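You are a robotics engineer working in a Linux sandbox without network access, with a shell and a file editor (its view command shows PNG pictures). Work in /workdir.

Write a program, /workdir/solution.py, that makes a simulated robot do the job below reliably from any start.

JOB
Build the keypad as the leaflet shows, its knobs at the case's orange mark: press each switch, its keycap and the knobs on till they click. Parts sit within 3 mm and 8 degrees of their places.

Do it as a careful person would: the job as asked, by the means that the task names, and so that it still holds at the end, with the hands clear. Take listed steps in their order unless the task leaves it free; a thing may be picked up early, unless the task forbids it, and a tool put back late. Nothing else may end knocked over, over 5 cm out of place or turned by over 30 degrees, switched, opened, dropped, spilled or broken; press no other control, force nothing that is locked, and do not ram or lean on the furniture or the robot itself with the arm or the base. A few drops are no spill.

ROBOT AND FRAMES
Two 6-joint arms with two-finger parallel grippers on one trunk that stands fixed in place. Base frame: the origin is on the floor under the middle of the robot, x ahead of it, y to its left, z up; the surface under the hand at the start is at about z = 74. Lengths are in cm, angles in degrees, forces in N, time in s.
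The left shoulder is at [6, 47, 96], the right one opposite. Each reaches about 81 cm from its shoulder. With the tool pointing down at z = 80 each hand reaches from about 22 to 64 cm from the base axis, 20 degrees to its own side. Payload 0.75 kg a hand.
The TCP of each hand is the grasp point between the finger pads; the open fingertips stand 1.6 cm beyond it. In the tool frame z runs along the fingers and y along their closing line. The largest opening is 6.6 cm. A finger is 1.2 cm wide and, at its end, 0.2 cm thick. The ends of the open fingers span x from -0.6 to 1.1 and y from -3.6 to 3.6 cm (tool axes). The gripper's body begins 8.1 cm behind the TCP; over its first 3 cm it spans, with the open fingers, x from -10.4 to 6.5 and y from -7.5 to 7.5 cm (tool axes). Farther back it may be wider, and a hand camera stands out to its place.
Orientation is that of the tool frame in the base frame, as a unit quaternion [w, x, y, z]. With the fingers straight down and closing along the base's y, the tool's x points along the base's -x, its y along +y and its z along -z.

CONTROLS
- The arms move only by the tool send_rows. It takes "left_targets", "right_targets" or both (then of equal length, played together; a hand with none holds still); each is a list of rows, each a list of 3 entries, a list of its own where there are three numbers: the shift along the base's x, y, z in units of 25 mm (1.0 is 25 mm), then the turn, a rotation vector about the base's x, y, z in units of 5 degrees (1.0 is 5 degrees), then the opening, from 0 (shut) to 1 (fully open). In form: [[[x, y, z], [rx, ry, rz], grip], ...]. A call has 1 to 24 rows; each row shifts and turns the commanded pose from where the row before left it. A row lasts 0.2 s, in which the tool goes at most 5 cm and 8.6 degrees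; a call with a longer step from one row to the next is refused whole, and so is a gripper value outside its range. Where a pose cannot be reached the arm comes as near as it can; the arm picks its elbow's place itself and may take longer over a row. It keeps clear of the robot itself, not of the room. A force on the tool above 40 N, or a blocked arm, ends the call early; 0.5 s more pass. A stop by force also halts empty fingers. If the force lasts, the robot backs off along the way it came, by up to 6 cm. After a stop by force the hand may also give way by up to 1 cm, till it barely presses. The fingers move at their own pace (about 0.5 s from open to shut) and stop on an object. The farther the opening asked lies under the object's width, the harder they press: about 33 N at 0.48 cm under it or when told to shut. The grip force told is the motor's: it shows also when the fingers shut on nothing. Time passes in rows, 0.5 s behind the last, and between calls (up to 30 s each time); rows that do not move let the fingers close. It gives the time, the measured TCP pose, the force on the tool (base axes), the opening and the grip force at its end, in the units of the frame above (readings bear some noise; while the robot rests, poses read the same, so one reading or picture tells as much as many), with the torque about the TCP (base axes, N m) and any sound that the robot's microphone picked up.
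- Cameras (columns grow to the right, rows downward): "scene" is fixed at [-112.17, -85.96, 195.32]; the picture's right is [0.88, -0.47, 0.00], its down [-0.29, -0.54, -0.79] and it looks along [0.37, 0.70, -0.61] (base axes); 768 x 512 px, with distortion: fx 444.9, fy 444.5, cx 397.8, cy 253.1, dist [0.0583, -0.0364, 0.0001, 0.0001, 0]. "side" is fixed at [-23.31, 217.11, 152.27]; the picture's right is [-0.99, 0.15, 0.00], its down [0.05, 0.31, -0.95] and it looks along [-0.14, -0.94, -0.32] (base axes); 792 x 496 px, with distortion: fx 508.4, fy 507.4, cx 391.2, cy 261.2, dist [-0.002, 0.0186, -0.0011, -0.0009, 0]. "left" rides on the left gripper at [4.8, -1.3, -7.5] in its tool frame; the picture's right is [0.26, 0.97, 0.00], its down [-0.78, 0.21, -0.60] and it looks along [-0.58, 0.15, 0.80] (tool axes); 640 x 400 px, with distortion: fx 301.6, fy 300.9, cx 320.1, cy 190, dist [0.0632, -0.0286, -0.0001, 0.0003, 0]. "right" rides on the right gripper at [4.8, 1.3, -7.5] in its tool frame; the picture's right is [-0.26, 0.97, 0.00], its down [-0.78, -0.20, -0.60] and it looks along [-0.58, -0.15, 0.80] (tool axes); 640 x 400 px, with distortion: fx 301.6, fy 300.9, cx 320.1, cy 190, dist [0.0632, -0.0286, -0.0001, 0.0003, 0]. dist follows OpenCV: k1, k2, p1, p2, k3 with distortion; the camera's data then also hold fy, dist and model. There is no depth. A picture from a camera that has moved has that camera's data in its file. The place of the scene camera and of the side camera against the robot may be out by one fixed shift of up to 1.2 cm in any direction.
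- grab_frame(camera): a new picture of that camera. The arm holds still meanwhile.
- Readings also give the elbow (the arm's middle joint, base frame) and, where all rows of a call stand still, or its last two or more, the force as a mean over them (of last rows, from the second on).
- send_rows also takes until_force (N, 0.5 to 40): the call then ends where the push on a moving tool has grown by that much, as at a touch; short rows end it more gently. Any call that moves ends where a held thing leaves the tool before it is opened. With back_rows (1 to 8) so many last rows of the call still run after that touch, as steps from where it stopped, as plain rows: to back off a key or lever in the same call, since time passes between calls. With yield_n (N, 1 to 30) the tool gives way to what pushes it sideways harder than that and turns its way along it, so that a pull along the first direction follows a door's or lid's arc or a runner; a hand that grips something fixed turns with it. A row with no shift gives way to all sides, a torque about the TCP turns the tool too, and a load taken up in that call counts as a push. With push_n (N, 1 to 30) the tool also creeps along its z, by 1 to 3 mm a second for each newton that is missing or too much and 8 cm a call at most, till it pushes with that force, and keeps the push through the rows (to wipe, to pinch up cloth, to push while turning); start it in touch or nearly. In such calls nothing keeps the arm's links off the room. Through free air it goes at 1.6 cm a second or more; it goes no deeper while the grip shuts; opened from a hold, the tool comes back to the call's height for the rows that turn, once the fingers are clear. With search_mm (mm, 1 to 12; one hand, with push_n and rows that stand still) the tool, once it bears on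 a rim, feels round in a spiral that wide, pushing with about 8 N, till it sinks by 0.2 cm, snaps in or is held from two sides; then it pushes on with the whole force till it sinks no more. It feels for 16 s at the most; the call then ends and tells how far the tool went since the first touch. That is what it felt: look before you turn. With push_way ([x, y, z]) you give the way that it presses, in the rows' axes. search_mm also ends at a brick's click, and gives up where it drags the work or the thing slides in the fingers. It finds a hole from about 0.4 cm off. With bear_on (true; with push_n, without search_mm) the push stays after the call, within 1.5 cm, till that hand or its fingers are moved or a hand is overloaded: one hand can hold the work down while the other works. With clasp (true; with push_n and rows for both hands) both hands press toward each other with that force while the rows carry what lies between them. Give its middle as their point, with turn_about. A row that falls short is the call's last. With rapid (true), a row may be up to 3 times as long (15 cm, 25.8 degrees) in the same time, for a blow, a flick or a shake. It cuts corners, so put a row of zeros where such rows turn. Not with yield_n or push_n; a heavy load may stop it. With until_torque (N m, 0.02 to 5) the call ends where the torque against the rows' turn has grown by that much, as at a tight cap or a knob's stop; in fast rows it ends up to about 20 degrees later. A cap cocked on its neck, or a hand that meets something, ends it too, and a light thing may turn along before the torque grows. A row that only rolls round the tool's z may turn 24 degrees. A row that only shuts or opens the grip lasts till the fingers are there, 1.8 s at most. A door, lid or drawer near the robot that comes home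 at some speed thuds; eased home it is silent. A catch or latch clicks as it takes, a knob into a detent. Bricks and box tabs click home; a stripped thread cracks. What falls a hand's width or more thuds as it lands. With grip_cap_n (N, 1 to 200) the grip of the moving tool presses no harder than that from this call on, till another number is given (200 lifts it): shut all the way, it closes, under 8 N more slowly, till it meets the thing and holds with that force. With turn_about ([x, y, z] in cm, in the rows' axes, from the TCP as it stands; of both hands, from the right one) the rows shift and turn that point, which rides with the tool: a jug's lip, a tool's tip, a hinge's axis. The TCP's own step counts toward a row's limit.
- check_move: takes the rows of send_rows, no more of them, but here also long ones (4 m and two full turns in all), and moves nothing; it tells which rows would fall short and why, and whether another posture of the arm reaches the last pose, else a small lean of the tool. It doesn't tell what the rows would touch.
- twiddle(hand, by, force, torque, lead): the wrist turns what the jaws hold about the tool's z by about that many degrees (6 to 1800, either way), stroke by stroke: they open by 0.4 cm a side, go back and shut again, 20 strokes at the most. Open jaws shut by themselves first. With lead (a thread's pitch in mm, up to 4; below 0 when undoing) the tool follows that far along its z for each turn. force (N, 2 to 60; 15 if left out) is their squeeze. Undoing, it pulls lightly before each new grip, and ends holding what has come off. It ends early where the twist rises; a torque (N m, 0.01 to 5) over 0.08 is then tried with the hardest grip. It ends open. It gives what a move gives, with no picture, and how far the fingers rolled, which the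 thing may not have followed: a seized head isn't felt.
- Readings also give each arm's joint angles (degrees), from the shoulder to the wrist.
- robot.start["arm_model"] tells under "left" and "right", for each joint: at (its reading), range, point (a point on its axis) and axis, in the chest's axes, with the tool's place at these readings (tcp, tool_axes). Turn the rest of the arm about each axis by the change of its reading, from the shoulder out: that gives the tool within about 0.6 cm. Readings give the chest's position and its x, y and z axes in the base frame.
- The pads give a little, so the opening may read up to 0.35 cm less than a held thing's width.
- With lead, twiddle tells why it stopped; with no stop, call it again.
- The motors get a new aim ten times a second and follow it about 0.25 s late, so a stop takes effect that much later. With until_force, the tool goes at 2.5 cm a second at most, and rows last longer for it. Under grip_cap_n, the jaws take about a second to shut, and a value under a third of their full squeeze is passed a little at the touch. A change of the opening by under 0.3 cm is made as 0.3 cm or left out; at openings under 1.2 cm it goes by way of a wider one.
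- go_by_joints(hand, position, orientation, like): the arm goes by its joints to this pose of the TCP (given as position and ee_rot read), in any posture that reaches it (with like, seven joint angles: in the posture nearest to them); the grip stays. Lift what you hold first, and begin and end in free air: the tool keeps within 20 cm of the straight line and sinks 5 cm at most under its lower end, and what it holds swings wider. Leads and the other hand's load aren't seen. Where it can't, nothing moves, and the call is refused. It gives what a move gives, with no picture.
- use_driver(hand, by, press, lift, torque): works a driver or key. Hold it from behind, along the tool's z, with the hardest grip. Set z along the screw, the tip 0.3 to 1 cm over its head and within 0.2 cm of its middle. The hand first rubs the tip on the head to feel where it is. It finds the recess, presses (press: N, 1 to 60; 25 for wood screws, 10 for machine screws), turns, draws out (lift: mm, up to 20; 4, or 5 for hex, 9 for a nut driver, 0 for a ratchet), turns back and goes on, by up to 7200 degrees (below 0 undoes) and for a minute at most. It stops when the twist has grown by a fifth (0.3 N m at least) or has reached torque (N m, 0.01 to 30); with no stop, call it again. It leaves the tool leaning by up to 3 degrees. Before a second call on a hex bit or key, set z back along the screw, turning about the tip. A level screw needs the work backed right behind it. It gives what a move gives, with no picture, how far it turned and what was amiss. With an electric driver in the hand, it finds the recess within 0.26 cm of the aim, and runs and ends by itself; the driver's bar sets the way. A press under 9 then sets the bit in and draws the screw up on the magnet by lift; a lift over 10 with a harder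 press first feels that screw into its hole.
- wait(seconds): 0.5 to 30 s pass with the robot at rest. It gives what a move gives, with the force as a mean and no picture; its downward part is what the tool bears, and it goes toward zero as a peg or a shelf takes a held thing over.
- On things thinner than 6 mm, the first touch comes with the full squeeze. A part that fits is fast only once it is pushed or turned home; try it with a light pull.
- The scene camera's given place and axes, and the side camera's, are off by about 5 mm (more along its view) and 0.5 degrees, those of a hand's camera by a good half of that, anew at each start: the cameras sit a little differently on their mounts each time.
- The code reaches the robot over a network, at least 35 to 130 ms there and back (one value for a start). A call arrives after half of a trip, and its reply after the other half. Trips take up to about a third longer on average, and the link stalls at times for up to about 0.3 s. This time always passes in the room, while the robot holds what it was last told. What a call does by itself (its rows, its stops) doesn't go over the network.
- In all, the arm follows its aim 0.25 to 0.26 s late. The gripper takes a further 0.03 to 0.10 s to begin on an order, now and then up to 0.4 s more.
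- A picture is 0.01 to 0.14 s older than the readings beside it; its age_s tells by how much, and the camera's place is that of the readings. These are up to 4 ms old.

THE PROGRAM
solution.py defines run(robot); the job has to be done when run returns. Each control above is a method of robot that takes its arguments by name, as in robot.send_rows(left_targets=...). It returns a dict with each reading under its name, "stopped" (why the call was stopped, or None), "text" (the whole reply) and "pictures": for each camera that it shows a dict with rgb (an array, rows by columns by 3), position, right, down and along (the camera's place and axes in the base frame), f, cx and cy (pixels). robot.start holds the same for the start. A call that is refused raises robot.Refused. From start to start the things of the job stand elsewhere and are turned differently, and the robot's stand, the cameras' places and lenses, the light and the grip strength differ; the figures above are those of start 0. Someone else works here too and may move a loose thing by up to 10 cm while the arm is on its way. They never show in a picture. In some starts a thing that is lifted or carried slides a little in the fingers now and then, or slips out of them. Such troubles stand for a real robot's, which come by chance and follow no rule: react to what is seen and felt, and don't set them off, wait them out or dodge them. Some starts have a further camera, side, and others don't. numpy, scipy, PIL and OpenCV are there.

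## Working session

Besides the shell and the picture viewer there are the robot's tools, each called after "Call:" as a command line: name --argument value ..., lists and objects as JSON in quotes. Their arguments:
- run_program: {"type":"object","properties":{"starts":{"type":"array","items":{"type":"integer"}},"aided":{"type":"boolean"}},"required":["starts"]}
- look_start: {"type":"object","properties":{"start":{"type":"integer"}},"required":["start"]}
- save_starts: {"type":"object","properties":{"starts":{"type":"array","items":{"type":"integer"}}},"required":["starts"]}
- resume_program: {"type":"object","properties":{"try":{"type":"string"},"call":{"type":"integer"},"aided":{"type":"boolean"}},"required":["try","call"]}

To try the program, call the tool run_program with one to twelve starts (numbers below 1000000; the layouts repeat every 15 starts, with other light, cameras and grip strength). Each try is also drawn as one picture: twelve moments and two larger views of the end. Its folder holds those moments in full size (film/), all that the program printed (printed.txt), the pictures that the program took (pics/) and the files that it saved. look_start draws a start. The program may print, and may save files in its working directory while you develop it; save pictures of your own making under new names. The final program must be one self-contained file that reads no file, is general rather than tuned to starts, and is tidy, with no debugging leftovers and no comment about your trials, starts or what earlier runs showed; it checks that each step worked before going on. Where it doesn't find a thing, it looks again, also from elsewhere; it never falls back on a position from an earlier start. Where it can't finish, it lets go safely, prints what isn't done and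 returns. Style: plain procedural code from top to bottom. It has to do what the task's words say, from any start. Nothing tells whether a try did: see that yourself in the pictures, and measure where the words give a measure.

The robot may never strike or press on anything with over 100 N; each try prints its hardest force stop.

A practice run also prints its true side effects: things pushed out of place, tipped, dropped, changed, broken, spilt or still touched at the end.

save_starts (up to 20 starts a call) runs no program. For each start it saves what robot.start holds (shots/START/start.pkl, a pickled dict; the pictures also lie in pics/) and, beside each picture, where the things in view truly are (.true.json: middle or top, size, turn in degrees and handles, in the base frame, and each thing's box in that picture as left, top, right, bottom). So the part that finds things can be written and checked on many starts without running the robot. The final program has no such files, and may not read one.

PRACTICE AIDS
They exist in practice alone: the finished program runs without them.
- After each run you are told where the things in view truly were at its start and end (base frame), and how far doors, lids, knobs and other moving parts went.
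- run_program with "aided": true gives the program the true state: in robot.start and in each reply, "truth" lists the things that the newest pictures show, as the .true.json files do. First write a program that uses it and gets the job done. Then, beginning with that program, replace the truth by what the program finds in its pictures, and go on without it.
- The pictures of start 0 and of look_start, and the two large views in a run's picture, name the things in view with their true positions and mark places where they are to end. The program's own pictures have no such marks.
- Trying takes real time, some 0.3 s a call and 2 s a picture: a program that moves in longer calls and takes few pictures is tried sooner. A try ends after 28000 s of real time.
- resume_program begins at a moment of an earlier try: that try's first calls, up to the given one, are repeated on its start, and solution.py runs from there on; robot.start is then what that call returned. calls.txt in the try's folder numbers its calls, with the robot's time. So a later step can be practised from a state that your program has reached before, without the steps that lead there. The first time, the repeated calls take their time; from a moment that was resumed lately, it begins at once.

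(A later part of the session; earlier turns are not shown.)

```bash
cd /workdir && cat p1.py p2.py
```

```text
"""Builds the five-key pad: board, plate, switches, keycaps and knobs, in the leaflet's order.

Lengths are in cm. Poses are 4 x 4 matrices in the base frame. The pose of a hand is that of the
middle of its fingertips, with the axes of the tool frame.
"""
import itertools
import re

import cv2
import numpy as np
from numpy import degrees, radians
from numpy.linalg import inv, norm
from scipy.optimize import least_squares
from scipy.spatial.transform import Rotation

# ---------------------------------------------------------------- the robot

SIDE = {"left": -1, "right": 1}
UPPER_ARM, FOREARM, WRIST_TO_TCP, ELBOW_KINK = 30.59, 30.0, 19.97, 11.22
TCP_TO_TIP = np.array([0.5, 0.0, 1.58])
WIDEST = 6.6
TABLE, TRAVEL_HEIGHT = 74.0, 86.0
# The upper front edge of the trunk's low bar (x and z), and the points of the hand that have to keep clear of it.
TRUNK_EDGE, TRUNK_CLEARANCE = (18.2, 82.6), 3.8
HAND_POINTS = ((-8.7, 0, -12.4), (2.7, 0, -9.1), (0, 4.4, -9.6), (0, -4.4, -9.6), (0, 3.2, -5.2), (0, -3.2, -5.2))
# How far each joint's aim lies beyond its reading (degrees) while the hand sinks or rises slowly.
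SINKING_LEAD = np.array([0, -0.35, -0.3, 0, -0.35, 0])
RISING_LEAD = np.array([0, -2.3, -0.3, 0, 0.1, 0])
SLIDING_LEAD = np.array([0, -2.7, 0, 0, 0, 0])
STIFFNESS = np.array([120, 135, 370, 60, 60, 60])    # N m per radian

ROBOT = {}    # the robot and its latest readings
THINGS = {}   # for each thing: its kind, its colour, its pose and whether it is built in
HANDS = {}    # for each hand: its commanded pose, its load, its calibration and the poses where a step failed


class Trouble(Exception):
    """A step did not work."""


# ---------------------------------------------------------------- geometry

def frame(position=(0, 0, 0), turn=(0, 0, 0)):
    pose = np.eye(4)
    pose[:3, :3] = cv2.Rodrigues(np.array(turn, float))[0]
    pose[:3, 3] = position
    return pose


def level(position, yaw):
    return frame(position, [0, 0, radians(yaw)])


def raised(pose, height):
    pose = pose.copy()
    pose[..., 2, 3] += height
    return pose


def pointing_down(position, yaw, lean=0.0):
    """A hand's pose: its camera looks toward yaw, and its fingers lean that way."""
    return level(position, yaw) @ frame(turn=[0, np.pi - radians(lean), 0])


def apply(pose, points):
    return np.asarray(points, float) @ pose[:3, :3].T + pose[:3, 3]


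def turn_of(pose):
    return Rotation.from_matrix(pose[:3, :3]).as_rotvec()


def yaw_of(pose):
    return degrees(np.arctan2(-pose[0, 1], pose[1, 1]))


def tilt_of(pose):
    return degrees(np.arccos(np.clip(pose[2, 2], -1, 1)))


def between(start, end, share):
    pose = frame(turn=share * turn_of(end @ inv(start))) @ start
    pose[:3, 3] = start[:3, 3] + share * (end[:3, 3] - start[:3, 3])
    return pose


def eased(count):
    """The shares of a way that starts and ends softly."""
    speeds = np.minimum(np.minimum(np.arange(count), np.arange(count)[::-1]) + 0.7, 3)
    return np.cumsum(speeds) / speeds.sum()


# ---------------------------------------------------------------- kinematics
# Joints: waist, shoulder (from upright), elbow (from straight), forearm roll, wrist bend, hand roll.

def shoulder(hand):
    return np.array([6.0, -47.0 * SIDE[hand], 96.0])


def bearing(hand, point):
    x, y = (point - shoulder(hand))[:2]
    return degrees(np.arctan2(y, x))


def chain(hand, joints):
    """The hand's pose at these joint angles, and its Jacobian."""
    pose, points, axes = frame(shoulder(hand)), [], []
    for angle, axis, length in zip(joints, (2, 1, 1, 2, 1, 2), (0, UPPER_ARM, FOREARM, 0, 0, WRIST_TO_TCP)):
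        points.append(pose[:3, 3])
        axes.append(pose[:3, axis])
        pose = pose @ frame(turn=np.eye(3)[axis] * angle)
        pose[:3, 3] += length * pose[:3, 2]
    pose = pose @ frame(TCP_TO_TIP)
    return pose, np.hstack([np.cross(axes, pose[:3, 3] - points), axes]).T


def forward(hand, joints):
    return chain(hand, joints)[0]


def wrist_of(pose):
    return pose[..., :3, 3] - pose[..., :3, :3] @ (TCP_TO_TIP + [0, 0, WRIST_TO_TCP])


def inverse(hand, pose):
    """The joint angles for one pose or an array of them. Out of reach the elbow comes out straight."""
    x, y, z = np.moveaxis(wrist_of(pose) - shoulder(hand), -1, 0)
    square = x * x + y * y + z * z
    elbow = np.arccos(np.clip((square - UPPER_ARM ** 2 - FOREARM ** 2) / (2 * UPPER_ARM * FOREARM), -1, 1))
    waist = np.arctan2(y, x)
    upper = np.arctan2(np.hypot(x, y), z) - np.arctan2(FOREARM * np.sin(elbow), UPPER_ARM + FOREARM * np.cos(elbow))
    pitch = upper + elbow
    along = np.stack([np.cos(waist) * np.sin(pitch), np.sin(waist) * np.sin(pitch), np.cos(pitch)], -1)
    across = np.stack([-np.sin(waist), np.cos(waist), 0 * waist], -1)
    rest = np.stack([np.cross(across, along), across, along], -2) @ pose[..., :3, :3]
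    return np.stack([waist, upper, elbow, np.arctan2(rest[..., 1, 2], rest[..., 0, 2]),
                     np.arccos(np.clip(rest[..., 2, 2], -1, 1)), np.arctan2(rest[..., 2, 1], -rest[..., 2, 0])], -1)


def true_pose(hand, joints):
    """Where the hand truly is when its joints read so."""
    state = HANDS[hand]
    return frame(state["base"]) @ forward(hand, joints + state["offsets"]) @ frame(state["shift"])


def joints_for(hand, pose):
    """What the joints read when the hand truly is at this pose."""
    state = HANDS[hand]
    return inverse(hand, frame(-state["base"]) @ pose @ frame(-state["shift"])) - state["offsets"]


def leeway(hand, pose):
    """How many degrees the arm keeps from its nearest limit at these poses; below zero it can't go there."""
    joints = degrees(joints_for(hand, pose))
    _, upper, elbow, forearm, bend, roll = np.moveaxis(joints, -1, 0)
    elbow = elbow + min(0.0, degrees(HANDS[hand]["offsets"][2]))
    past_edge = np.array([pose[..., ::2, :] @ [*point, 1] - TRUNK_EDGE for point in HAND_POINTS])
    gap = norm(np.maximum(past_edge, 0), axis=-1).min(0)
    return np.min([79 - upper, (elbow - 22) / 2, (135 - elbow) / 2, (110 - abs(forearm)) / 2, (bend - 18) / 1.5,
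                   (118 - bend) * 2, (171 - abs(roll)) * 2, (gap - TRUNK_CLEARANCE) * 4], 0)


def hover(pose):
    """A pose over this one, from which the camera sees where the fingertips will be."""
    over = raised(pose, 5)
    over[..., :2, 3] += 5 * (np.maximum(-pose[..., 2, 0], 0) / pose[..., 2, 2] ** 2)[..., None] * pose[..., :2, 0]
    return over


def above(pose):
    return raised(pose, np.maximum(TRAVEL_HEIGHT - pose[..., 2, 3], 3))


# ---------------------------------------------------------------- moving

def receive(reply):
    ROBOT["reply"] = reply
    ROBOT["sounds"] += re.findall("snap|click|pop", reply.get("heard") or "")


def reading(hand, name):
    return ROBOT["reply"][f"{hand}_{name}"]


def read_pose(hand):
    w, x, y, z = reading(hand, "ee_rot")
    return frame(reading(hand, "position"), Rotation.from_quat([x, y, z, w]).as_rotvec()) @ frame(TCP_TO_TIP)


def read_joints(hand):
    """The joint angles, sharpened by the reading of the tool's pose."""
    told, side = reading(hand, "joint angles"), SIDE[hand]
    joints = radians([side * told[0], told[1] + ELBOW_KINK, told[3] - ELBOW_KINK,
                      side * told[4], told[5], side * told[6]])
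    pose, jacobian = chain(hand, joints)
    read = read_pose(hand)
    miss = np.r_[read[:3, 3] - pose[:3, 3], turn_of(read @ inv(pose))]
    weighted = jacobian.T / np.repeat([0.007, radians(0.06)], 3) ** 2
    return joints + np.linalg.solve(weighted @ jacobian + np.eye(6) / radians(0.035) ** 2, weighted @ miss)


def hand_pose(hand):
    return true_pose(hand, read_joints(hand))


def play(hand, aims, **options):
    """Sends one row for each commanded pose. The robot takes steps in hundredths of a cm and a degree."""
    state, ROBOT["hand"] = HANDS[hand], hand
    for first in range(0, len(aims), 24):
        rows, old = [], state["aim"] @ frame(-TCP_TO_TIP)
        for aim in aims[first:first + 24]:
            new = aim @ frame(-TCP_TO_TIP)
            shift, turn = np.round([(new - old)[:3, 3], degrees(turn_of(new @ inv(old)))], 2)
            rows.append([(shift / 2.5).tolist(), (turn / 5).tolist(), state["opening"] / WIDEST])
            old = frame(old[:3, 3] + shift, radians(turn)) @ frame(-old[:3, 3]) @ old
        receive(ROBOT["robot"].send_rows(**{hand + "_targets": rows}, **options))
        state["aim"] = old @ frame(TCP_TO_TIP)
        if ROBOT["reply"]["stopped"] or "out of reach" in ROBOT["reply"]["text"]:
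            state["aim"] = read_pose(hand)
            raise Trouble(ROBOT["reply"]["stopped"] or f"the {hand} hand fell short")


def aim_for(hand, pose):
    """The commanded pose that brings a sinking hand to this true pose."""
    if leeway(hand, pose) < -2:
        raise Trouble(f"the {hand} hand can't reach that far")
    return forward(hand, joints_for(hand, pose) + radians(SINKING_LEAD))


def take_command(hand):
    """Commands the pose where the hand is, so that the commanded pose is known exactly."""
    aim = raised(read_pose(hand), 1)
    x, y, z, w = Rotation.from_matrix(aim[:3, :3]).as_quat()
    receive(ROBOT["robot"].go_by_joints(hand=hand, position=apply(aim, -TCP_TO_TIP).tolist(),
                                        orientation=[w, x, y, z], like=list(reading(hand, "joint angles"))))
    HANDS[hand]["aim"] = aim


def glide(hand, pose, speed=4.0):
    """Moves along a straight line."""
    start, end = HANDS[hand]["aim"], aim_for(hand, pose)
    length = max(norm(end[:3, 3] - start[:3, 3]), 15 * norm(turn_of(end @ inv(start))))
    play(hand, [between(start, end, share) for share in eased(int(3 + 5 * length / speed))])


def joint_path(hand, joints, count):
    start = inverse(hand, HANDS[hand]["aim"])
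    return [forward(hand, start + share * (joints - start)) for share in eased(count)]


def travel(hand, pose):
    """A long way through free air; neither the hand nor its load dips below the way's lower end."""
    state, end = HANDS[hand], inverse(hand, aim_for(hand, pose))
    outline = np.concatenate([np.zeros((1, 3))] + state["load"])
    for count in range(4, 120, 2):
        aims = [state["aim"]] + joint_path(hand, end, count)
        lows = [apply(aim, outline)[:, 2].min() for aim in aims]
        aims = [raised(aim, max(0, min(lows[0], lows[-1]) - low)) for aim, low in zip(aims, lows)]
        steps = [inv(before) @ after for before, after in zip(aims, aims[1:])]
        if all(norm(step[:3, 3]) < 3.5 and norm(turn_of(step)) < radians(8.4) for step in steps):
            return play(hand, aims[1:])
    raise Trouble(f"the {hand} hand finds no way")


def rise(hand, height=TRAVEL_HEIGHT):
    """Goes straight up. The shoulder's friction is taken up first, or the hand would swing instead."""
    joints = read_joints(hand)
    way = height - hand_pose(hand)[2, 3] - 2
    if way > 0:
        aims = joint_path(hand, joints + radians(RISING_LEAD), 3)
        play(hand, aims + [raised(aims[-1], way * share ** 1.5) for share in eased(int(4 + way))])


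def steer(hand, miss):
    """One step of a descent. The joints stick and slip, so a sideways miss is made up only by half."""
    start, shift = HANDS[hand]["aim"], np.r_[0.5 * miss[:2], min(miss[2], 0)]
    play(hand, [frame(shift * share) @ start for share in eased(3)])


def descend(hand, pose, point, tolerance):
    """Comes down in even steps, till a point that rides with the hand is where this pose puts it.
    If it ends too far off, the hand goes up and tries again, allowing for a part of the miss."""
    goal, allowance = apply(pose, point), np.zeros(3)
    for attempt in range(5):
        glide(hand, frame(allowance) @ raised(pose, 3.6))
        for gap in (2.7, 1.8, 0.9, 0.03):
            steer(hand, goal + allowance + [0, 0, gap] - apply(hand_pose(hand), point))
        miss = goal - apply(hand_pose(hand), point)
        note("descend", hand, attempt, miss=miss)
        if norm(miss[:2]) < tolerance * (1 + attempt / 4) and abs(miss[2]) < 0.25:
            return
        allowance[:2] += np.clip(0.5 * miss[:2], -0.15, 0.15)
        rise(hand)
    raise Trouble(f"the {hand} hand can't get down to its place")


def push(hand, joints, force, count=5):
    """Bears down with about this force (N) on what the hand touches at these joint angles."""
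    torques = -force * chain(hand, joints)[1][2] / 100
    play(hand, joint_path(hand, joints + radians(SINKING_LEAD) + torques / STIFFNESS, count))


def set_fingers(hand, opening, **options):
    HANDS[hand]["opening"] = float(np.clip(opening, 0, WIDEST))
    play(hand, [HANDS[hand]["aim"]] * 2, **options)


# ---------------------------------------------------------------- shapes
# A solid is a convex set of corners. A contour is (tone, solid, others): the solid's silhouette,
# richer in that tone inside than outside, as far as it lies clear of the other solids.

COLOURS = ("red", "yellow", "green", "blue", "purple")
TONES = {"red": (1.2, -0.6, -0.6), "yellow": (0.6, 0.4, -1.0), "green": (-1.3, 1.8, -0.5), "blue": (-1.2, -0.2, 1.4),
         "purple": (0.5, -2.0, 1.5), "brass": (1.0, 0.3, -1.3), "orange": (1.2, -0.2, -1.0),
         "gleam": (1.3, 0.4, -0.9), "light": (0.5, 0.5, 0.8), "dark": (-0.6, -0.6, -0.6)}


def block(x_range, y_range, z_range):
    return np.array(list(itertools.product(x_range, y_range, z_range)), float)


def box(half_x, half_y, z_range, x=0.0):
    return block((x - half_x, x + half_x), (-half_y, half_y), z_range)


def drum(radius, z_range, x=0.0):
    angles = np.arange(24) * np.pi / 12
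    return np.array([[x + radius * np.cos(a), radius * np.sin(a), z] for a in angles for z in z_range])


def union(tone, solids, others=()):
    return [(tone, solid, [s for s in solids if s is not solid] + list(others)) for solid in solids]


def fingers(opening):
    finger = np.array([[-0.5, 0, 0], [0.5, 0, 0], [0.5, 0.13, 0], [-3.85, 0.95, -9], [-3.85, 5, -9], [1.61, 3.05, -6]])
    return [(finger + [0, opening / 2 - 0.026, 0]) * [1, side, 1] for side in (1, -1)]


# Every thing has its origin under its middle; the keypad's parts have their x toward the knobs.
KEY_X = {colour: -7.4 + 2.2 * i for i, colour in enumerate(COLOURS)}
SHAFT_X = (4.4, 7.4)
REST_TOP, HOLDER_TOP, KEYPAD_TOP = 75.8, 74.9, 78.0
PAD_TOP, BOARD_THICK, PLATE_THICK = 1.5, 0.2, 0.5
BOARD_TOP = PAD_TOP + BOARD_THICK

SLAB = box(9.95, 3.05, (0.1, 1.1))
WALLS = [wall * [end, 1, 1] for end in (1, -1) for wall in (
    block((9.03, 9.53), (-2.53, 2.53), (1.1, 2.2)), block((6.6, 9.53), (2.03, 2.53), (1.1, 2.2)),
    block((6.6, 9.53), (-2.53, -2.03), (1.1, 2.2)))]
POCKET = box(9.03, 2.03, [2.1])
MARK = block((5.94, 8.79), (-3.02, -2.65), [1.15])
SQUARES = [box(0.76, 0.76, [BOARD_THICK], x) for x in KEY_X.values()]
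SHAFTS = [drum(0.3, (0.74, 1.66), x) for x in SHAFT_X]
HOLES = [box(0.72, 0.72, [0.48], x) for x in KEY_X.values()] + [box(0.68, 0.68, [0.48], x) for x in SHAFT_X]
HOUSING = np.r_[box(0.765, 0.765, (0.54, 0.86)), box(0.69, 0.69, [1.2])]
STEM, FOOT, POST = box(0.275, 0.275, (1.4, 1.62)), box(0.69, 0.69, (0.03, 0.5)), box(0.15, 0.15, [-0.2])
CAP, KNOB = np.r_[box(0.85, 0.85, (0.03, 0.75)), box(0.77, 0.77, [1.1])], drum(0.975, (0.06, 1.54))
SOLIDS = {"case": [SLAB] + WALLS, "board": [box(9, 2, (0, BOARD_THICK))] + SHAFTS,
          "plate": [box(9, 2, (0, PLATE_THICK))], "switch": [HOUSING, STEM, FOOT, POST], "cap": [CAP], "knob": [KNOB]}
CONTOURS = {
    "case": union("dark", SOLIDS["case"]) + [("dark", box(8.62, 1.5, (1.15, PAD_TOP)), WALLS),
                                             ("dark", POCKET, [box(6.8, 3, [2.1])]), ("orange", MARK, WALLS)],
    "board": [("dark", SOLIDS["board"][0], SHAFTS)] + [(c, square, SHAFTS) for c, square in zip(COLOURS, SQUARES)],
    "plate": [("light", SOLIDS["plate"][0], [])] + [("dark", hole, []) for hole in HOLES],
    "switch": [(None, HOUSING, [STEM]), ("light", STEM, [])], "cap": [(None, CAP, [])], "knob": [("brass", KNOB, [])]}

# A small part that fell may lie at any of these tilts about its y. Which contours it shows then
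# goes by how high the camera stands over the part's own level (as a sine, from and to).
# So it does for any knob: seen end on, its side mirrors the table, and its face may glare white.
SMALL = ("switch", "cap", "knob")
MIDDLES = {"switch": 0.7, "cap": 0.55, "knob": 0.8}
TILTS = {"switch": (0, 20, 80, 97, 136, 180), "cap": (0, 106, 180), "knob": (0, 90, 180)}
FACETS = {"switch": [(0, 1, (None, HOUSING, [STEM])), (0.45, 1, ("light", STEM, [])),
                     (0, 0.6, ("dark", FOOT, [HOUSING])),
                     (-1, 0, (None, HOUSING, [FOOT])), (-1, 0, ("dark", FOOT, []))],
          "cap": [(-1, 1, (None, CAP, [])), (-1, -0.3, ("dark", box(0.33, 0.33, [0]), []))],
          "knob": [(0.985, 1, ("gleam", drum(0.95, [1.56]), [])), (0.96, 0.985, ("brass", drum(0.97, [1.54]), [])),
                   (-0.96, 0.96, ("brass", KNOB, [])), (-0.985, -0.96, ("brass", drum(0.97, [0.06]), [])),
                   (-1, -0.985, ("gleam", drum(0.95, [0.04]), [])), (-1, -0.3, ("dark", drum(0.35, [0]), []))]}


def tilted(thing, middle, yaw, tilt):
    """The pose of a small part with its middle at this point."""
    return level(middle, yaw) @ frame(turn=[0, radians(tilt), 0]) @ frame([0, 0, -MIDDLES[thing["kind"]]])


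def foot_of(thing, pose):
    return apply(pose, np.concatenate(SOLIDS[thing["kind"]]))[:, 2].min()


def is_tipped(thing):
    return thing["kind"] in SMALL and tilt_of(thing["pose"]) > 45


def contours_of(thing, pose=np.eye(4), around=(), eye=None):
    """A thing's contours at a pose, as far as they lie clear of these solids. The eye is given in the thing's frame."""
    contours = CONTOURS[thing["kind"]]
    if eye is not None and (is_tipped(thing) or thing["kind"] == "knob"):
        toward = eye[:3, 3] - [0, 0, MIDDLES[thing["kind"]]]
        contours = [contour for low, high, contour in FACETS[thing["kind"]] if low <= toward[2] / norm(toward) <= high]
    return [(tone or thing["colour"], apply(pose, solid), [apply(pose, own) for own in others] + list(around))
            for tone, solid, others in contours]


# ---------------------------------------------------------------- pictures

def project(view, points):
    """The pixels of points that are given in the camera's frame."""
    lens = view["lens"]
    k1, k2, p1, p2, k3 = lens["dist"]
    x, y = (points[:, :2] / np.maximum(points[:, 2:], 0.5)).T
    square = np.minimum(x * x + y * y, 2.0)
    gain = 1 + square * (k1 + square * (k2 + square * k3))
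    return np.c_[lens["f"] * (x * gain + 2 * p1 * x * y + p2 * (square + 2 * x * x)) + lens["cx"],
                 lens["fy"] * (y * gain + p1 * (square + 2 * y * y) + 2 * p2 * x * y) + lens["cy"]]


def rays(view, pixels):
    lens = view["lens"]
    matrix = np.array([[lens["f"], 0, lens["cx"]], [0, lens["fy"], lens["cy"]], [0, 0, 1]])
    flat = cv2.undistortPoints(np.array(pixels, float).reshape(-1, 1, 2), matrix, np.array(lens["dist"], float))[:, 0]
    return np.c_[flat, np.ones(len(flat))]


def eye_of(view):
    return true_pose(view["hand"], view["joints"]) @ HANDS[view["hand"]]["camera"]


def hull_of(pixels):
    return cv2.convexHull(pixels.astype(np.float32), returnPoints=False)[:, 0]


def blank_out(view, pose, solids):
    """Marks what these solids hide in a view. Their pose is given in the camera's frame."""
    for solid in solids:
        pixels = project(view, apply(pose, solid))
        hull = np.round(pixels[hull_of(pixels)]).astype(np.int32)
        cv2.fillConvexPoly(view["clear"], hull, 0)
        cv2.polylines(view["clear"], [hull], True, 0, 6)


def view_from(hand, picture):
    """A picture with the table as its white, with the fingers marked, and with where it was taken."""
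    rgb = picture["rgb"]
    view = {"hand": hand, "joints": read_joints(hand), "lens": picture, "clear": np.zeros(rgb.shape[:2], np.uint8)}
    view["clear"][3:-3, 3:-3] = 1
    blank_out(view, inv(HANDS[hand]["camera"]), fingers(reading(hand, "gripper_width")))
    seen = rgb[view["clear"] > 0][::7]
    white = np.median(seen[seen.min(1) >= 0.6 * np.percentile(seen.min(1), 85)], 0)
    view["image"] = (rgb / np.maximum(white, 1)).astype(np.float32)
    return view


def look(hand):
    receive(ROBOT["robot"].wait(seconds=0.5))
    return view_from(hand, ROBOT["robot"].grab_frame(camera=hand)["pictures"][hand])


def sample(image, pixels, how=cv2.INTER_LINEAR):
    return cv2.remap(image, pixels.astype(np.float32), None, how)


def is_clear(view, pixels):
    return sample(view["clear"], pixels[None], cv2.INTER_NEAREST)[0] > 0


# ---------------------------------------------------------------- fitting shapes to pictures

def sides_of(view, pose, solid):
    """The sides of a solid's silhouette: their ends, their first pixels and their outward normals."""
    pixels = project(view, apply(pose, solid))
    first = hull_of(pixels)
    last = np.roll(first, -1)
    normals = (pixels[last] - pixels[first]) @ [[0, -1], [1, 0]]
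    return solid[first], solid[last], pixels[first], normals / (norm(normals, axis=1, keepdims=True) + 1e-9)


def contour_points(view, pose, contours):
    """Visible points along the contours, each with its normal in the picture and its tone."""
    found = []
    for tone, solid, others in contours:
        starts, ends, _, normals = sides_of(view, pose, solid)
        lengths = norm(ends - starts, axis=1)
        counts = np.round(lengths / (0.09 + 0.02 * lengths)).astype(int)
        side = np.repeat(np.arange(len(counts)), counts)
        shares = np.concatenate([(np.arange(count) + 1) / (count + 1) for count in counts])
        points = starts[side] + shares[:, None] * (ends - starts)[side]
        pixels = project(view, apply(pose, points))
        visible = is_clear(view, pixels) & (apply(pose, points)[:, 2] > 3)
        for other in others:
            _, _, corners, outward = sides_of(view, pose, other)
            visible &= (pixels @ outward.T - (corners * outward).sum(1)).max(1) > 2
        found.append(np.c_[points, normals[side], np.tile(TONES[tone], (len(side), 1))][visible])
    return np.split(np.concatenate(found), [3, 5], axis=1)


def edge_profiles(views, contours, pose, offsets):
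    """For each contour point: how sharply its tone falls at these offsets (pixels) along its normal,
    and how far the point moves along it with each of the pose's six freedoms."""
    falls, slopes = [np.zeros((0, len(offsets)))], [np.zeros((0, 6))]
    for view in views:
        seen = inv(eye_of(view)) @ pose
        points, normals, tones = contour_points(view, seen, contours)
        if not len(points):
            continue
        pixels = project(view, apply(seen, points))
        moved = [project(view, apply(seen @ frame(step[:3], step[3:]), points)) for step in 1e-4 * np.eye(6)]
        slopes.append(((moved - pixels) * normals).sum(2).T / 1e-4)
        wider = np.arange(offsets[0] - 1, offsets[-1] + 1.1, 0.5)
        line = pixels[:, None] + wider[:, None] * normals[:, None]
        rgb = sum(sample(view["image"], line + (normals[:, None, ::-1] * [-k, k])) for k in (-1, 0, 1)) / 3
        tone = np.einsum("nkc,nc->nk", rgb, tones)
        falls.append(tone[:, :-4] - tone[:, 4:])
    return np.concatenate(falls), np.concatenate(slopes)


def search(views, contours, pose, spans, steps=12):
    """The best pose on a grid round this one, and its score. Spans: three shifts (cm), three turns (degrees)."""
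    spans = np.r_[spans[:3], radians(spans[3:])]
    offsets = np.arange(-50, 50.1, 0.5)
    falls, slopes = edge_profiles(views, contours, pose, offsets)
    if len(falls) < 8:
        return pose, 0.0
    reaches = spans * np.percentile(abs(slopes), 90, axis=0)
    counts = np.minimum(np.ceil(reaches / 1.2), steps).astype(int)
    grid = np.stack(np.meshgrid(*[np.linspace(-s, s, 2 * n + 1) for s, n in zip(spans, counts)]), -1).reshape(-1, 6)
    # The coarser the grid, the farther an edge draws.
    sharp, width = np.tanh(np.maximum(falls - 0.03, 0) / 0.25), int(2 * (reaches / np.maximum(counts, 1)).max()) - 1
    merit = np.max([sharp] + [np.roll(sharp, k, 1) * (1 - abs(k) / width) for k in range(1 - width, width)], 0)
    score = -0.04 * len(falls) * norm(grid[:, :3], axis=1)
    for row, slope in zip(merit, slopes):
        score += row.take(np.round(2 * (grid @ slope - offsets[0])).astype(int), mode="clip")
    best = grid[score.argmax()]
    return pose @ frame(best[:3], best[3:]), score.max() / len(merit)


def refine(views, contours, pose, expected, doubt):
    """Draws a pose onto the nearest edges, held toward the expected one as far as the doubt (cm, degrees) is small.
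    Gives the pose and, for each visible contour point, whether it lies on an edge."""
    firmness = np.diag(np.r_[doubt[:3], radians(doubt[3:])] ** -2.0)
    offsets = np.arange(-4, 4.1, 0.5)
    for reach in (2.5, 1.5, 1.2):
        falls, slopes = edge_profiles(views, contours, pose, offsets)
        before, here, after = falls[:, :-2], falls[:, 1:-1], falls[:, 2:]
        peaks = here * (here >= before) * (here > after) * (here > 0.05)
        places = offsets[1:-1] + 0.25 * (before - after) / np.minimum(before - 2 * here + after, -1e-6)
        chosen = np.arange(len(peaks)), (peaks * np.exp(-0.5 * (offsets[1:-1] / reach) ** 2)).argmax(1)
        strength, misses = np.tanh(peaks[chosen] / 0.2), np.clip(places[chosen], -4, 4)
        away, step = inv(expected) @ pose, np.zeros(6)
        for _ in range(4):
            weighted = slopes.T * strength / (1 + (2 * (misses - slopes @ step) / reach) ** 2) / 1.5 ** 2
            step = np.linalg.solve(weighted @ slopes + firmness,
                                   weighted @ misses - firmness @ np.r_[away[:3, 3], turn_of(away)])
        pose = pose @ frame(step[:3], step[3:])
    return pose, (strength > 0.3) & (abs(misses - slopes @ step) < 1.5)


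def fit_camera(hand, views):
    """Finds how the camera sits against the open fingers, from the silhouette that these views have in common."""
    view = dict(views[0], image=np.median([view["image"] for view in views], 0), clear=views[0]["clear"].copy())
    view["clear"][3:-3, 3:-3] = 1
    contours, expected = union("dark", fingers(reading(hand, "gripper_width"))), eye_of(view) @ inv(HANDS[hand]["told"])
    pose = expected
    for span in (1.2, 0.6, 0.2):
        pose, _ = search([view], contours, pose, [span, span, 1.5 * span, 0, 0, 0])
    for _ in range(2):
        pose, _ = refine([view], contours, pose, expected, [0.3, 0.3, 0.5, 0.5, 0.5, 0.5])
    HANDS[hand]["camera"] = HANDS[hand]["mount"] = inv(pose) @ eye_of(view)


def wake(hand):
    """Sets up what is known of a hand at the start."""
    picture = ROBOT["reply"]["pictures"][hand]
    eye = frame(picture["position"])
    eye[:3, :3] = Rotation.from_matrix(np.transpose([picture[k] for k in ("right", "down", "along")])).as_matrix()
    told = inv(read_pose(hand)) @ eye
    HANDS[hand] = {"aim": read_pose(hand), "opening": WIDEST, "held": None, "grip": None, "load": [], "setbacks": [],
                   "told": told, "camera": told, "offsets": np.zeros(6), "shift": np.zeros(3), "base": np.zeros(3)}
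    fit_camera(hand, [view_from(hand, picture)])
```

```bash
cd /workdir && cat p3.py p4.py
```

```text
# ---------------------------------------------------------------- coloured spots and calibration

HUES = {"red": (2, 9), "yellow": (50, 14.5), "green": (132, 22), "blue": (222, 16), "purple": (272, 20)}
SPOT_HEIGHTS = {"cap": 74.55, "knob": 74.8, "switch": 75.68, "square": 75.98}
BENCH = np.array([[22, -48], [68, 54]])


def on_plane(origins, directions, height):
    return origins + directions * ((height - origins[..., 2]) / directions[..., 2])[..., None]


def spots_in(view, upright=True):
    """The coloured blobs of a part's size that a view shows whole. A part that isn't upright may show less colour."""
    least_area, least_size, least_filled, least_slope = (60, 1.15, 0.8, 0.5) if upright else (20, 0.6, 0, 0.3)
    image = cv2.GaussianBlur(view["image"], (0, 0), 1)
    hue, saturation, value = np.moveaxis(cv2.cvtColor(image, cv2.COLOR_RGB2HSV), 2, 0)
    eye, spots = eye_of(view), []
    for colour, (middle, width) in HUES.items():
        mask = (abs((hue - middle + 180) % 360 - 180) < width) & (saturation > 0.27) & (saturation * value > 0.13)
        for outline in cv2.findContours(mask.astype(np.uint8), cv2.RETR_EXTERNAL, cv2.CHAIN_APPROX_NONE)[0]:
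            hull = cv2.convexHull(outline)
            moments = cv2.moments(hull)
            if moments["m00"] < least_area or not is_clear(view, outline[:, 0]).all():
                continue
            pixel = np.array([moments["m10"], moments["m01"]]) / moments["m00"]
            ray = rays(view, pixel)[0]
            ray /= norm(ray)
            way = eye[:3, :3] @ ray
            distance = (eye[2, 3] - TABLE - 1.2) / max(-way[2], 0.01)
            size = np.sqrt(moments["m00"] * ray[2] ** 3) * distance / view["lens"]["f"]
            filled = cv2.contourArea(outline) / moments["m00"]
            if -way[2] < least_slope or not least_size < size < 2.8 or filled < least_filled:
                continue
            rim, around = (sample(image, pixel + k * (outline - pixel))[:, 0] for k in (0.75, 1.3))
            spots.append({"view": view, "ray": ray, "colour": colour, "distance": distance,
                          "hue": np.percentile(cv2.cvtColor(rim[None], cv2.COLOR_RGB2HSV)[..., 0], 30),
                          "around": np.percentile(around.mean(1), 40)})
    return spots


def sight_lines(spots):
    eyes = {id(spot["view"]): spot["view"] for spot in spots}
    eyes = {key: eye_of(view) for key, view in eyes.items()}
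    eyes = np.array([eyes[id(spot["view"])] for spot in spots])
    return eyes[:, :3, 3], np.einsum("nij,nj->ni", eyes[:, :3, :3], [spot["ray"] for spot in spots])


def is_brass(spots):
    """Brass is redder than the yellow cap."""
    return spots[0]["colour"] == "yellow" and np.median([spot["hue"] for spot in spots]) < 43


def kind_of(spots):
    """Switches are told by the dark holder that they stand on."""
    return "switch" if np.median([spot["around"] for spot in spots]) < 0.52 else "knob" if is_brass(spots) else "cap"


def board_among(landmarks):
    """The landmarks that lie in a row as the board's squares do, and the board's pose."""
    best, best_pose = [], None
    for first, last in itertools.permutations(landmarks, 2):
        way = last["position"] - first["position"]
        apart = KEY_X[last["colour"]] - KEY_X[first["colour"]]
        if apart > 0 and abs(norm(way[:2]) - apart) < 0.5:
            pose = level([*first["position"][:2], REST_TOP], degrees(np.arctan2(way[1], way[0])))
            pose = pose @ frame([-KEY_X[first["colour"]], 0, 0])
            row = [mark for mark in landmarks
                   if norm(apply(inv(pose), mark["position"])[:2] - [KEY_X[mark["colour"]], 0]) < 0.5]
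            if len(row) > max(len(best), 2):
                best, best_pose = row, pose
    return best, best_pose


def landmarks_from(spots, radius, margin=0):
    """Groups the spots that different views show of the same thing, on the bench or within a margin of it."""
    if not spots:
        return []
    origins, ways = sight_lines(spots)
    places = on_plane(origins, ways, np.array([SPOT_HEIGHTS[kind_of([spot])] for spot in spots]))[:, :2]
    colours, distances = (np.array([spot[key] for spot in spots]) for key in ("colour", "distance"))
    apart = norm(places[:, None] - places, axis=2) + 99 * (colours[:, None] != colours)
    free, landmarks = np.all((places > BENCH[0] - margin) & (places < BENCH[1] + margin), 1), []
    while free.any():
        seed = (free * (np.maximum(radius - apart, 0) @ free)).argmax()
        near = [i for i in np.argsort(-apart[seed]) if free[i] and apart[seed, i] < radius]
        members = list({id(spots[i]["view"]): i for i in near}.values())
        free[members] = False
        group = [spots[i] for i in members]
        kind = kind_of(group)
        hits = on_plane(origins[members], ways[members], SPOT_HEIGHTS[kind])
        position = np.average(hits, 0, (ways[members, 2] / distances[members]) ** 2)
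        landmarks.append({"kind": kind, "colour": str(colours[seed]), "position": position, "spots": group})
    for mark in board_among(landmarks)[0]:
        mark["kind"], mark["position"][2] = "square", SPOT_HEIGHTS["square"]
    return landmarks


def landmarks_in(views, radius):
    return landmarks_from([spot for view in views for spot in spots_in(view)], radius)


def calibrate(spots):
    """Finds the joints' reading errors and the cameras' lean that make all views agree on the landmarks."""
    doubt = np.tile(np.r_[radians([0.5, 0.5, 0.5, 2, 2, 1.5, 0.2, 0.2, 0.2]), 0.2, 0.1, 0.1, 0.7, 0.7, 0.3], 2)

    def adopt(values):
        for state, own in zip(HANDS.values(), np.split(values * doubt, 2)):
            state.update(offsets=own[:6], camera=frame(turn=own[6:9]) @ state["mount"], shift=own[9:12], base=own[12:])

    def misses(values, used, owners, heights):
        adopt(values[:30])
        origins, ways = sight_lines(used)
        toward = np.c_[values[30:].reshape(-1, 2), heights][owners] - origins
        angles = (toward / norm(toward, axis=1, keepdims=True) - ways) / 0.004
        return np.r_[(angles / (1 + (angles ** 2).sum(1, keepdims=True)) ** 0.3).ravel(), values[:30]]

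    values = np.zeros(30)
    for radius in (3.0, 1.5, 0.8):
        landmarks = [mark for mark in landmarks_from(spots, radius) if len(mark["spots"]) > 1]
        if len(landmarks) < 3:
            raise Trouble("too few parts are in sight")
        used = [spot for mark in landmarks for spot in mark["spots"]]
        owners = [i for i, mark in enumerate(landmarks) for _ in mark["spots"]]
        positions = np.array([mark["position"] for mark in landmarks])
        values = least_squares(misses, np.r_[values[:30], positions[:, :2].ravel()], ftol=1e-3, max_nfev=25,
                               args=(used, owners, positions[:, 2])).x
        adopt(values[:30])


# ---------------------------------------------------------------- finding things

# Where the right hand looks over the bench from: x, y, z, yaw and lean. The left hand mirrors it.
OVERVIEWS = ((42, -26, 97, -90, -25), (48, -26, 97, -45, -25), (37, -20, 95, 15, -12), (42, -18, 92, 90, -10),
             (42, -10, 97, 135, -25), (48, -10, 97, 180, -25), (48, -36, 95, 175, -25))
# Closer views for the calibration: yaw against the arm, lean and distance.
CLOSE_VIEWS = ((140, -5, 9), (100, -15, 11), (50, 0, 8), (0, 15, 8), (-10, -20, 11), (-60, -5, 8), (-140, -20, 9))


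def fit_thing(views, thing, reach=1.0):
    """Corrects a thing's pose if the views show it within reach (cm) of where it is expected."""
    kind = thing["kind"]
    start = level(thing["pose"][:3, 3], yaw_of(thing["pose"])) if kind in SMALL else thing["pose"]
    stance = inv(start) @ thing["pose"]
    contours = outline_of(thing, stance, eye=inv(thing["pose"]) @ eye_of(views[0]))
    turn = 3 if kind not in SMALL else 0.01 if kind == "knob" and abs(stance[2, 2]) > 0.9 else 15
    pose, _ = max((search(views, contours, start @ level([0, 0, 0], yaw), [reach, reach, 0, 0, 0, turn])
                   for yaw in ((0, 30, -30) if turn == 15 else (0,))), key=lambda found: found[1])
    pose, _ = search(views, contours, pose, [0.2, 0.2, 0, 0, 0, turn / 3])
    if tilt_of(pose) > 2.5:
        expected, loose = pose, [0.3, 3, 1]
    else:
        expected, loose = level(pose[:3, 3], yaw_of(pose)), [0.01] * 3 if kind in SMALL else [0.15, 0.3, 0.3]
    pose, support = refine(views, contours, pose, expected, [1, 1, *loose, turn])
    found = len(support) > 35 and support.mean() > (0.6 if kind in ("case", "knob") or is_tipped(thing) else 0.72)
    note("fit", thing["name"], found, n=len(support), sup=support.mean() if len(support) else 0, moved=(pose - start)[:3, 3], yaw=yaw_of(inv(start) @ pose), tilt=tilt_of(pose), show=(views[-1], contours, pose))
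    if found:
        thing["pose"] = pose @ stance
    return found


def outline_of(thing, pose=np.eye(4), eye=None):
    """A thing's contours. Those of the case may be hidden by a part that fell on it."""
    if thing["kind"] != "case":
        return contours_of(thing, pose, eye=eye)
    fallen = [apply(inv(thing["pose"]) @ other["pose"], SOLIDS[other["kind"]][0]) for other in loose_things()
              if other["kind"] != "case" and gap_from(thing, spine_of(other, other["pose"])).min() < 1
              and all(state["held"] is not other for state in HANDS.values())]
    return [(tone, solid, others + fallen) for tone, solid, others in keypad_contours()]


def built_solids(thing):
    return [apply(thing["seat"], solid) for solid in SOLIDS[thing["kind"]]] if thing["built"] else []


def keypad_contours():
    """The contours of the case with what is built in so far."""
    board, plate = built_solids(THINGS["board"]), built_solids(THINGS["plate"])
    if not board:
        return CONTOURS["case"]
    parts = [thing for thing in THINGS.values() if thing["built"] and thing["kind"] in SMALL]
    on_top = board[1:] + [solid for part in parts for solid in built_solids(part)[:2]]
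    contours = union("dark", SOLIDS["case"], on_top + board[:1] + plate)
    if not plate:
        return contours + [(tone, solid + [0, 0, PAD_TOP], on_top + WALLS) for tone, solid, _ in CONTOURS["board"]]
    top = BOARD_TOP + PLATE_THICK
    contours += [("light", plate[0], on_top + WALLS), ("light", box(9, 2, [top]), on_top + [box(7, 3, [top])])]
    contours += [("dark", hole + [0, 0, BOARD_TOP], on_top) for hole in HOLES]
    for part in parts:
        around = [solid for other in parts if other is not part for solid in built_solids(other)[:2]] + board[1:]
        contours += contours_of(part, part["seat"], around)
    return contours


def mosaic(views, height):
    """The bench from straight above, as it looks at this height, and the place of each pixel."""
    places = np.stack(np.meshgrid(*[np.arange(*ends, 0.25) for ends in BENCH.T], [height], indexing="ij"), -1)[:, :, 0]
    total, weights = np.full(places.shape, 1e-12), 1e-12
    for view in views:
        eye = eye_of(view)
        seen = apply(inv(eye), places)
        pixels, distance = project(view, seen.reshape(-1, 3)).reshape(*seen.shape[:2], 2), norm(seen, axis=2)
        weight = sample(view["clear"], pixels, cv2.INTER_NEAREST) * (seen[..., 2] > 0.6 * distance)
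        weight = (weight * (eye[2, 3] - height) ** 6 / distance ** 8)[..., None]
        total, weights = total + weight * sample(view["image"], pixels), weights + weight
    return total / weights, places


def gap_to(solid, points):
    """How far points lie outside a solid's footprint."""
    low, high = solid.min(0)[:2], solid.max(0)[:2]
    return norm(np.maximum(np.maximum(low - points[..., :2], points[..., :2] - high), 0), axis=-1)


def gap_from(thing, points):
    flat = inv(level(thing["pose"][:3, 3], yaw_of(thing["pose"])))
    return gap_to(apply(flat @ thing["pose"], SOLIDS[thing["kind"]][0]), apply(flat, points))


def loose_things():
    return [thing for thing in THINGS.values() if thing["pose"] is not None and not thing["built"]]


def room_at(points, but=None):
    """How far points are from the nearest thing on the bench."""
    return np.min([gap_from(thing, points) for thing in loose_things() if thing is not but]
                  + [np.full(points.shape[:-1], 99.0)], 0)


def likely_poses(views, thing, height):
    """The poses at this height whose outline the mosaic shows best: light for the plate, else dark."""
    kind = thing["kind"]
    image, places = mosaic(views, height + SOLIDS[kind][0][:, 2].max())
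    image = np.minimum(image[..., 2], 1.4) if kind == "plate" else -np.clip(image.mean(2), 0.5, 0.85)
    hollow = box(8.1, 0.75, [0]) if kind == "plate" else SOLIDS["plate"][0] * THINGS["plate"]["built"]
    patch = np.stack(np.meshgrid(*[np.arange(-11, 11.1, 0.25)] * 2, [0], indexing="ij"), -1)[:, :, 0]
    yaws, scores = range(0, 180, 3), []
    for yaw in yaws:
        points = apply(level([0, 0, 0], -yaw), patch)
        gap = gap_to(SOLIDS[kind][0], points)
        inside = (gap == 0) & (gap_to(hollow, points) > 0)
        outside = (gap < 1) & ~inside
        scores.append(cv2.filter2D(image, -1, inside / inside.sum() - outside / outside.sum()))
    best = np.max(scores, 0) * (kind == "plate" or room_at(places, THINGS["plate"]) > 1)
    for _ in range(3):
        peak = np.unravel_index(best.argmax(), best.shape)
        pose = level([*places[peak][:2], height], yaws[np.argmax(scores, 0)[peak]])
        best *= gap_from(dict(thing, pose=pose), places) > 1
        yield pose


def find_large(views, thing, pose):
    """Finds the case, the board or the plate near this pose, either way round. A part that fell may lie aslant."""
    kind, views, ends = thing["kind"], best_views(views, thing, pose), []
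    spans = np.array([1.2, 1.2, 0, 0, 0, 3] if kind == "case" else [1.2, 1.2, 1, 15, 6, 3])
    for yaw in (0, 180):
        end = pose @ level([0, 0, 0], yaw)
        for scale in (1, 0.6, 0.3, 0.15):
            end, _ = search(views, outline_of(dict(thing, pose=end)), end, scale * spans, 2)
        # The mark, the squares and the holes tell one end from the other.
        ends.append(search(views, CONTOURS[kind][-1 if kind == "case" else 1:], end, [0.15, 0.15, 0, 0, 0, 0]))
    (_, worse), (pose, better) = sorted(ends, key=lambda end: end[1])
    note("ends", kind, scores=[worse, better])
    trial = dict(thing, pose=pose)
    if better > worse + 0.1 and fit_thing(views, trial):
        thing["pose"] = trial["pose"]
    return thing["pose"] is not None


def spine_of(thing, pose):
    """Points along the length of a thing at this pose."""
    return apply(pose, [[x * SOLIDS[thing["kind"]][0][:, 0].max(), 0, 1] for x in np.linspace(-1, 1, 10)])


def sight_of(view, points):
    """How well a view shows these points."""
    seen = apply(inv(eye_of(view)), points)
    distances = norm(seen, axis=1)
    return (is_clear(view, project(view, seen)) * (seen[:, 2] > 0.6 * distances) / distances).mean()


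def best_views(views, thing, pose):
    """The views that show a thing at this pose best."""
    return sorted(views, key=lambda view: -sight_of(view, spine_of(thing, pose)))[:1 if thing["kind"] in SMALL else 4]


def find_small_things(views):
    """Finds the switches on their holder, and the caps and knobs that stand on the table."""
    for mark in landmarks_in(views, 0.8):
        missing = [thing for thing in THINGS.values()
                   if thing["pose"] is None and (thing["kind"], thing["colour"]) == (mark["kind"], mark["colour"])]
        if missing and room_at(mark["position"]) > 0.3:
            height = HOLDER_TOP if mark["kind"] == "switch" else TABLE
            trial = dict(missing[0], pose=frame([*mark["position"][:2], height]))
            nearest = sorted(mark["spots"], key=lambda spot: spot["distance"])[:3]
            if any(fit_thing([spot["view"]], trial, 0.4) for spot in nearest):
                missing[0]["pose"] = trial["pose"]


def still_there(views, thing):
    """Whether the views show a thing where it was last; if not, its place is unknown from now on."""
    if thing["pose"] is not None and not fit_thing(best_views(views, thing, thing["pose"]), thing):
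        thing["pose"] = None
    return thing["pose"] is not None


def find_large_things(views):
    """Finds the board, the plate and the case in these views."""
    for name, heights in (("board", [TABLE]), ("plate", [REST_TOP, TABLE]), ("case", [TABLE])):
        thing = THINGS[name]
        if thing["built"] or still_there(views, thing):
            continue
        by_squares = [board_among(landmarks_in(views, 0.8))[1]] if name == "board" else []
        for pose in itertools.chain(by_squares, *[likely_poses(views, thing, height) for height in heights]):
            if pose is not None and find_large(views, thing, pose):
                break


def viewpoint(hand, point, yaw, lean, distance):
    """A pose from which the hand's camera sees a point between the open fingers."""
    back = distance * np.array([0.3, 0.1 * SIDE[hand], -0.95])
    return pointing_down(point, bearing(hand, point) + yaw, lean) @ frame(back)


def park(hand):
    home = pointing_down([32, -44 * SIDE[hand], 92], 0)
    if norm((hand_pose(hand) - home)[:3, 3]) > 6:
        rise(hand)
        travel(hand, home)


def take_turn(hand):
    """Clears the bench of the other hand, and brings this one up to travel."""
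    park("left" if hand == "right" else "right")
    rise(hand)


def look_from(hand, pose):
    if norm((hand_pose(hand) - pose)[:2, 3]) > 2 or norm(turn_of(inv(pose) @ hand_pose(hand))) > radians(10):
        take_turn(hand)
        travel(hand, above(pose))
    glide(hand, pose)
    return look(hand)


def overview(hand, shift=(0, 0, 0)):
    """Views over the whole bench, taken that far from the usual places where the arm allows it."""
    take_turn(hand)
    for x, y, z, yaw, lean in OVERVIEWS:
        pose = pointing_down([x, y * SIDE[hand], z], yaw * SIDE[hand], lean)
        travel(hand, frame(shift) @ pose if leeway(hand, frame(shift) @ pose) > 1 else pose)
        yield look(hand)


def close_views(point):
    """Views of a point from three sides, by the hand that has most ways to see it."""
    ways = {}
    for hand in SIDE:
        poses = np.array([viewpoint(hand, point, yaw, lean, 10)
                          for yaw in range(0, 360, 20) for lean in range(-30, 46, 15)])
        ways[hand] = poses[np.minimum(leeway(hand, poses), leeway(hand, above(poses))) > 0]
    hand = max(ways, key=lambda hand: len(ways[hand]))
    eyes = (ways[hand] @ HANDS[hand]["camera"])[:, :3, 3]
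    repeats = np.zeros(len(eyes))
    for side in (60, 180, 300) if len(eyes) else ():
        best = (norm(eyes - apply(level(point, side), [11, 0, 17]), axis=1) + repeats).argmin()
        repeats += 10 * np.maximum(8 - norm(eyes - eyes[best], axis=1), 0)
        yield look_from(hand, ways[hand][best])


def end_views(hand, pose):
    """Views from over both ends of the case, as far as the hand can shift this pose along it."""
    views = []
    for way in THINGS["case"]["pose"][:3, 0] * [[-1], [1]]:
        poses = np.array([frame(way * length) @ pose for length in (8, 6, 4, 2, 0)])
        margin = np.minimum(leeway(hand, poses), leeway(hand, above(poses)))
        views.append(look_from(hand, poses[np.minimum(margin, 0).argmax()]))
    return views


def miss_of(spot, point):
    """How far a spot's line of sight passes a point."""
    return norm(np.cross(apply(inv(eye_of(spot["view"])), point), spot["ray"]))


def stray_spots(view):
    """The spots of a view that no part with a known place accounts for."""
    known = [(thing["colour"], apply(seat_of(thing) if thing["built"] else thing["pose"], [0, 0, 0.7]))
             for thing in THINGS.values() if thing["kind"] in SMALL and thing["pose"] is not None]
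    return [spot for spot in spots_in(view, False)
            if all(colour != spot["colour"] or miss_of(spot, point) > 0.9 for colour, point in known)]


def crossing(origins, points):
    """Where the lines from these origins through these points meet; they may leave the height to the table."""
    ways = (points - origins) / norm(points - origins, axis=1, keepdims=True)
    across = np.eye(3) - ways[:, :, None] * ways[:, None]
    return np.linalg.solve(across.sum(0) + np.diag([0, 0, 0.02]),
                           np.einsum("nij,nj->i", across, origins) + [0, 0, 0.02 * (TABLE + 0.75)])


def try_stance(views, thing, middle, yaw, tilt):
    """How well the views bear out that a small part lies so: in all, for each contour point, and the corrected pose."""
    trial, fits = dict(thing, pose=tilted(thing, middle, yaw, tilt)), []
    for view in views:
        contours = contours_of(trial, frame(-middle) @ trial["pose"], eye=inv(trial["pose"]) @ eye_of(view))
        pose, score = search([view], contours, frame(middle), [0.6, 0.6, 0, 0, 0, 7])
        count = len(contour_points(view, inv(eye_of(view)) @ pose, contours)[0])
        fits.append((count * (score - 0.35), score, eye_of(view)[:3, 3], pose[:3, 3], yaw_of(pose)))
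    merits, scores, eyes, middles, turns = map(np.array, zip(*fits))
    return merits.sum(), scores.mean(), tilted(thing, crossing(eyes, middles), yaw + turns.mean(), tilt)


def examine(point, parts):
    """Looks closely whether one of these parts of one colour lies near a point, and which way up."""
    spots = []
    for view in close_views(point):
        near = [spot for spot in stray_spots(view) if spot["colour"] == parts[0]["colour"] and miss_of(spot, point) < 3]
        spots += sorted(near, key=lambda spot: miss_of(spot, point))[:1]
    parts = [part for part in parts if len(spots) > 1 and part["kind"] != ("cap" if is_brass(spots) else "knob")]
    if not parts:
        return
    origins, ways = sight_lines(spots)
    views, middle = [spot["view"] for spot in spots], crossing(origins, origins + ways)
    _, score, pose, part = max(((*try_stance(views, part, middle, yaw, tilt), part) for part in parts
                                for tilt in TILTS[part["kind"]] for yaw in range(0, 360 if tilt % 180 else 90, 15)),
                               key=lambda found: found[0])
    # A switch stands on its holder with its post in a hole.
    lift = min(TABLE - foot_of(part, pose), HOLDER_TOP - 0.2 * (tilt_of(pose) < 5) - foot_of(part, pose), key=abs)
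    note("examined", part["name"], score, len(spots), at=pose[:3, 3], tilt=tilt_of(pose), yaw=yaw_of(pose), lift=lift, show=(views[-1], contours_of(dict(part, pose=pose), eye=inv(pose) @ eye_of(views[-1])), pose))
    if score > 0.55:
        part["pose"] = raised(pose, lift if lift > -0.45 else 0)


def may_be_ours(point):
    """What lies beside the bench belongs to other work, unless a part was lost close by."""
    return gap_to(BENCH, point) == 0 or any(norm(point[:2] - setback[:2, 3]) < 20
                                            for state in HANDS.values() for setback in state["setbacks"])


def look_round():
    """Checks where all loose things are, each time from other places, and seeks those that are gone."""
    ROBOT["rounds"] += 1
    shift = apply(level([0, 0, 0], 137 * ROBOT["rounds"]), [min(2 * ROBOT["rounds"] - 2, 6), 0, 0])
    views = [view for hand in SIDE for view in overview(hand, shift)]
    for thing in loose_things():
        if thing["kind"] in SMALL:
            still_there(views, thing)
    find_large_things(views)
    if THINGS["case"]["pose"] is None:
        return
    landmarks = landmarks_from([spot for view in views for spot in stray_spots(view)], 2.0, 8)
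    # The board's squares show through the plate, so what lies on the keypad comes last.
    landmarks.sort(key=lambda mark: (gap_from(THINGS["case"], mark["position"]) < 1, -len(mark["spots"])))
    for mark in landmarks:
        missing = [thing for thing in THINGS.values() if thing["pose"] is None and thing["colour"] == mark["colour"]]
        if missing and may_be_ours(mark["position"]):
            note("candidate", mark["colour"], len(mark["spots"]), at=mark["position"])
            examine(mark["position"], missing)
    note("found", [name for name, thing in THINGS.items() if thing["pose"] is None])


def survey():
    """Looks over the bench with both hands, calibrates them, and finds the things."""
    views = []
    for hand in ("left", "right"):
        own = list(overview(hand))
        fit_camera(hand, own)
        points = [mark["position"] for mark in landmarks_in(own, 3.0)]
        for yaw, lean, distance in CLOSE_VIEWS:
            for index, point in enumerate(points):
                pose = viewpoint(hand, np.r_[point[:2], REST_TOP + 1], yaw * SIDE[hand], lean, distance)
                if leeway(hand, pose) > 3:
                    points.append(points.pop(index))
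                    travel(hand, pose)
                    own.append(look(hand))
                    break
        views += own
    calibrate([spot for view in views for spot in spots_in(view)])
    find_small_things(views)
    find_large_things(views)
    note("found", [name for name, thing in THINGS.items() if thing["pose"] is None])
```

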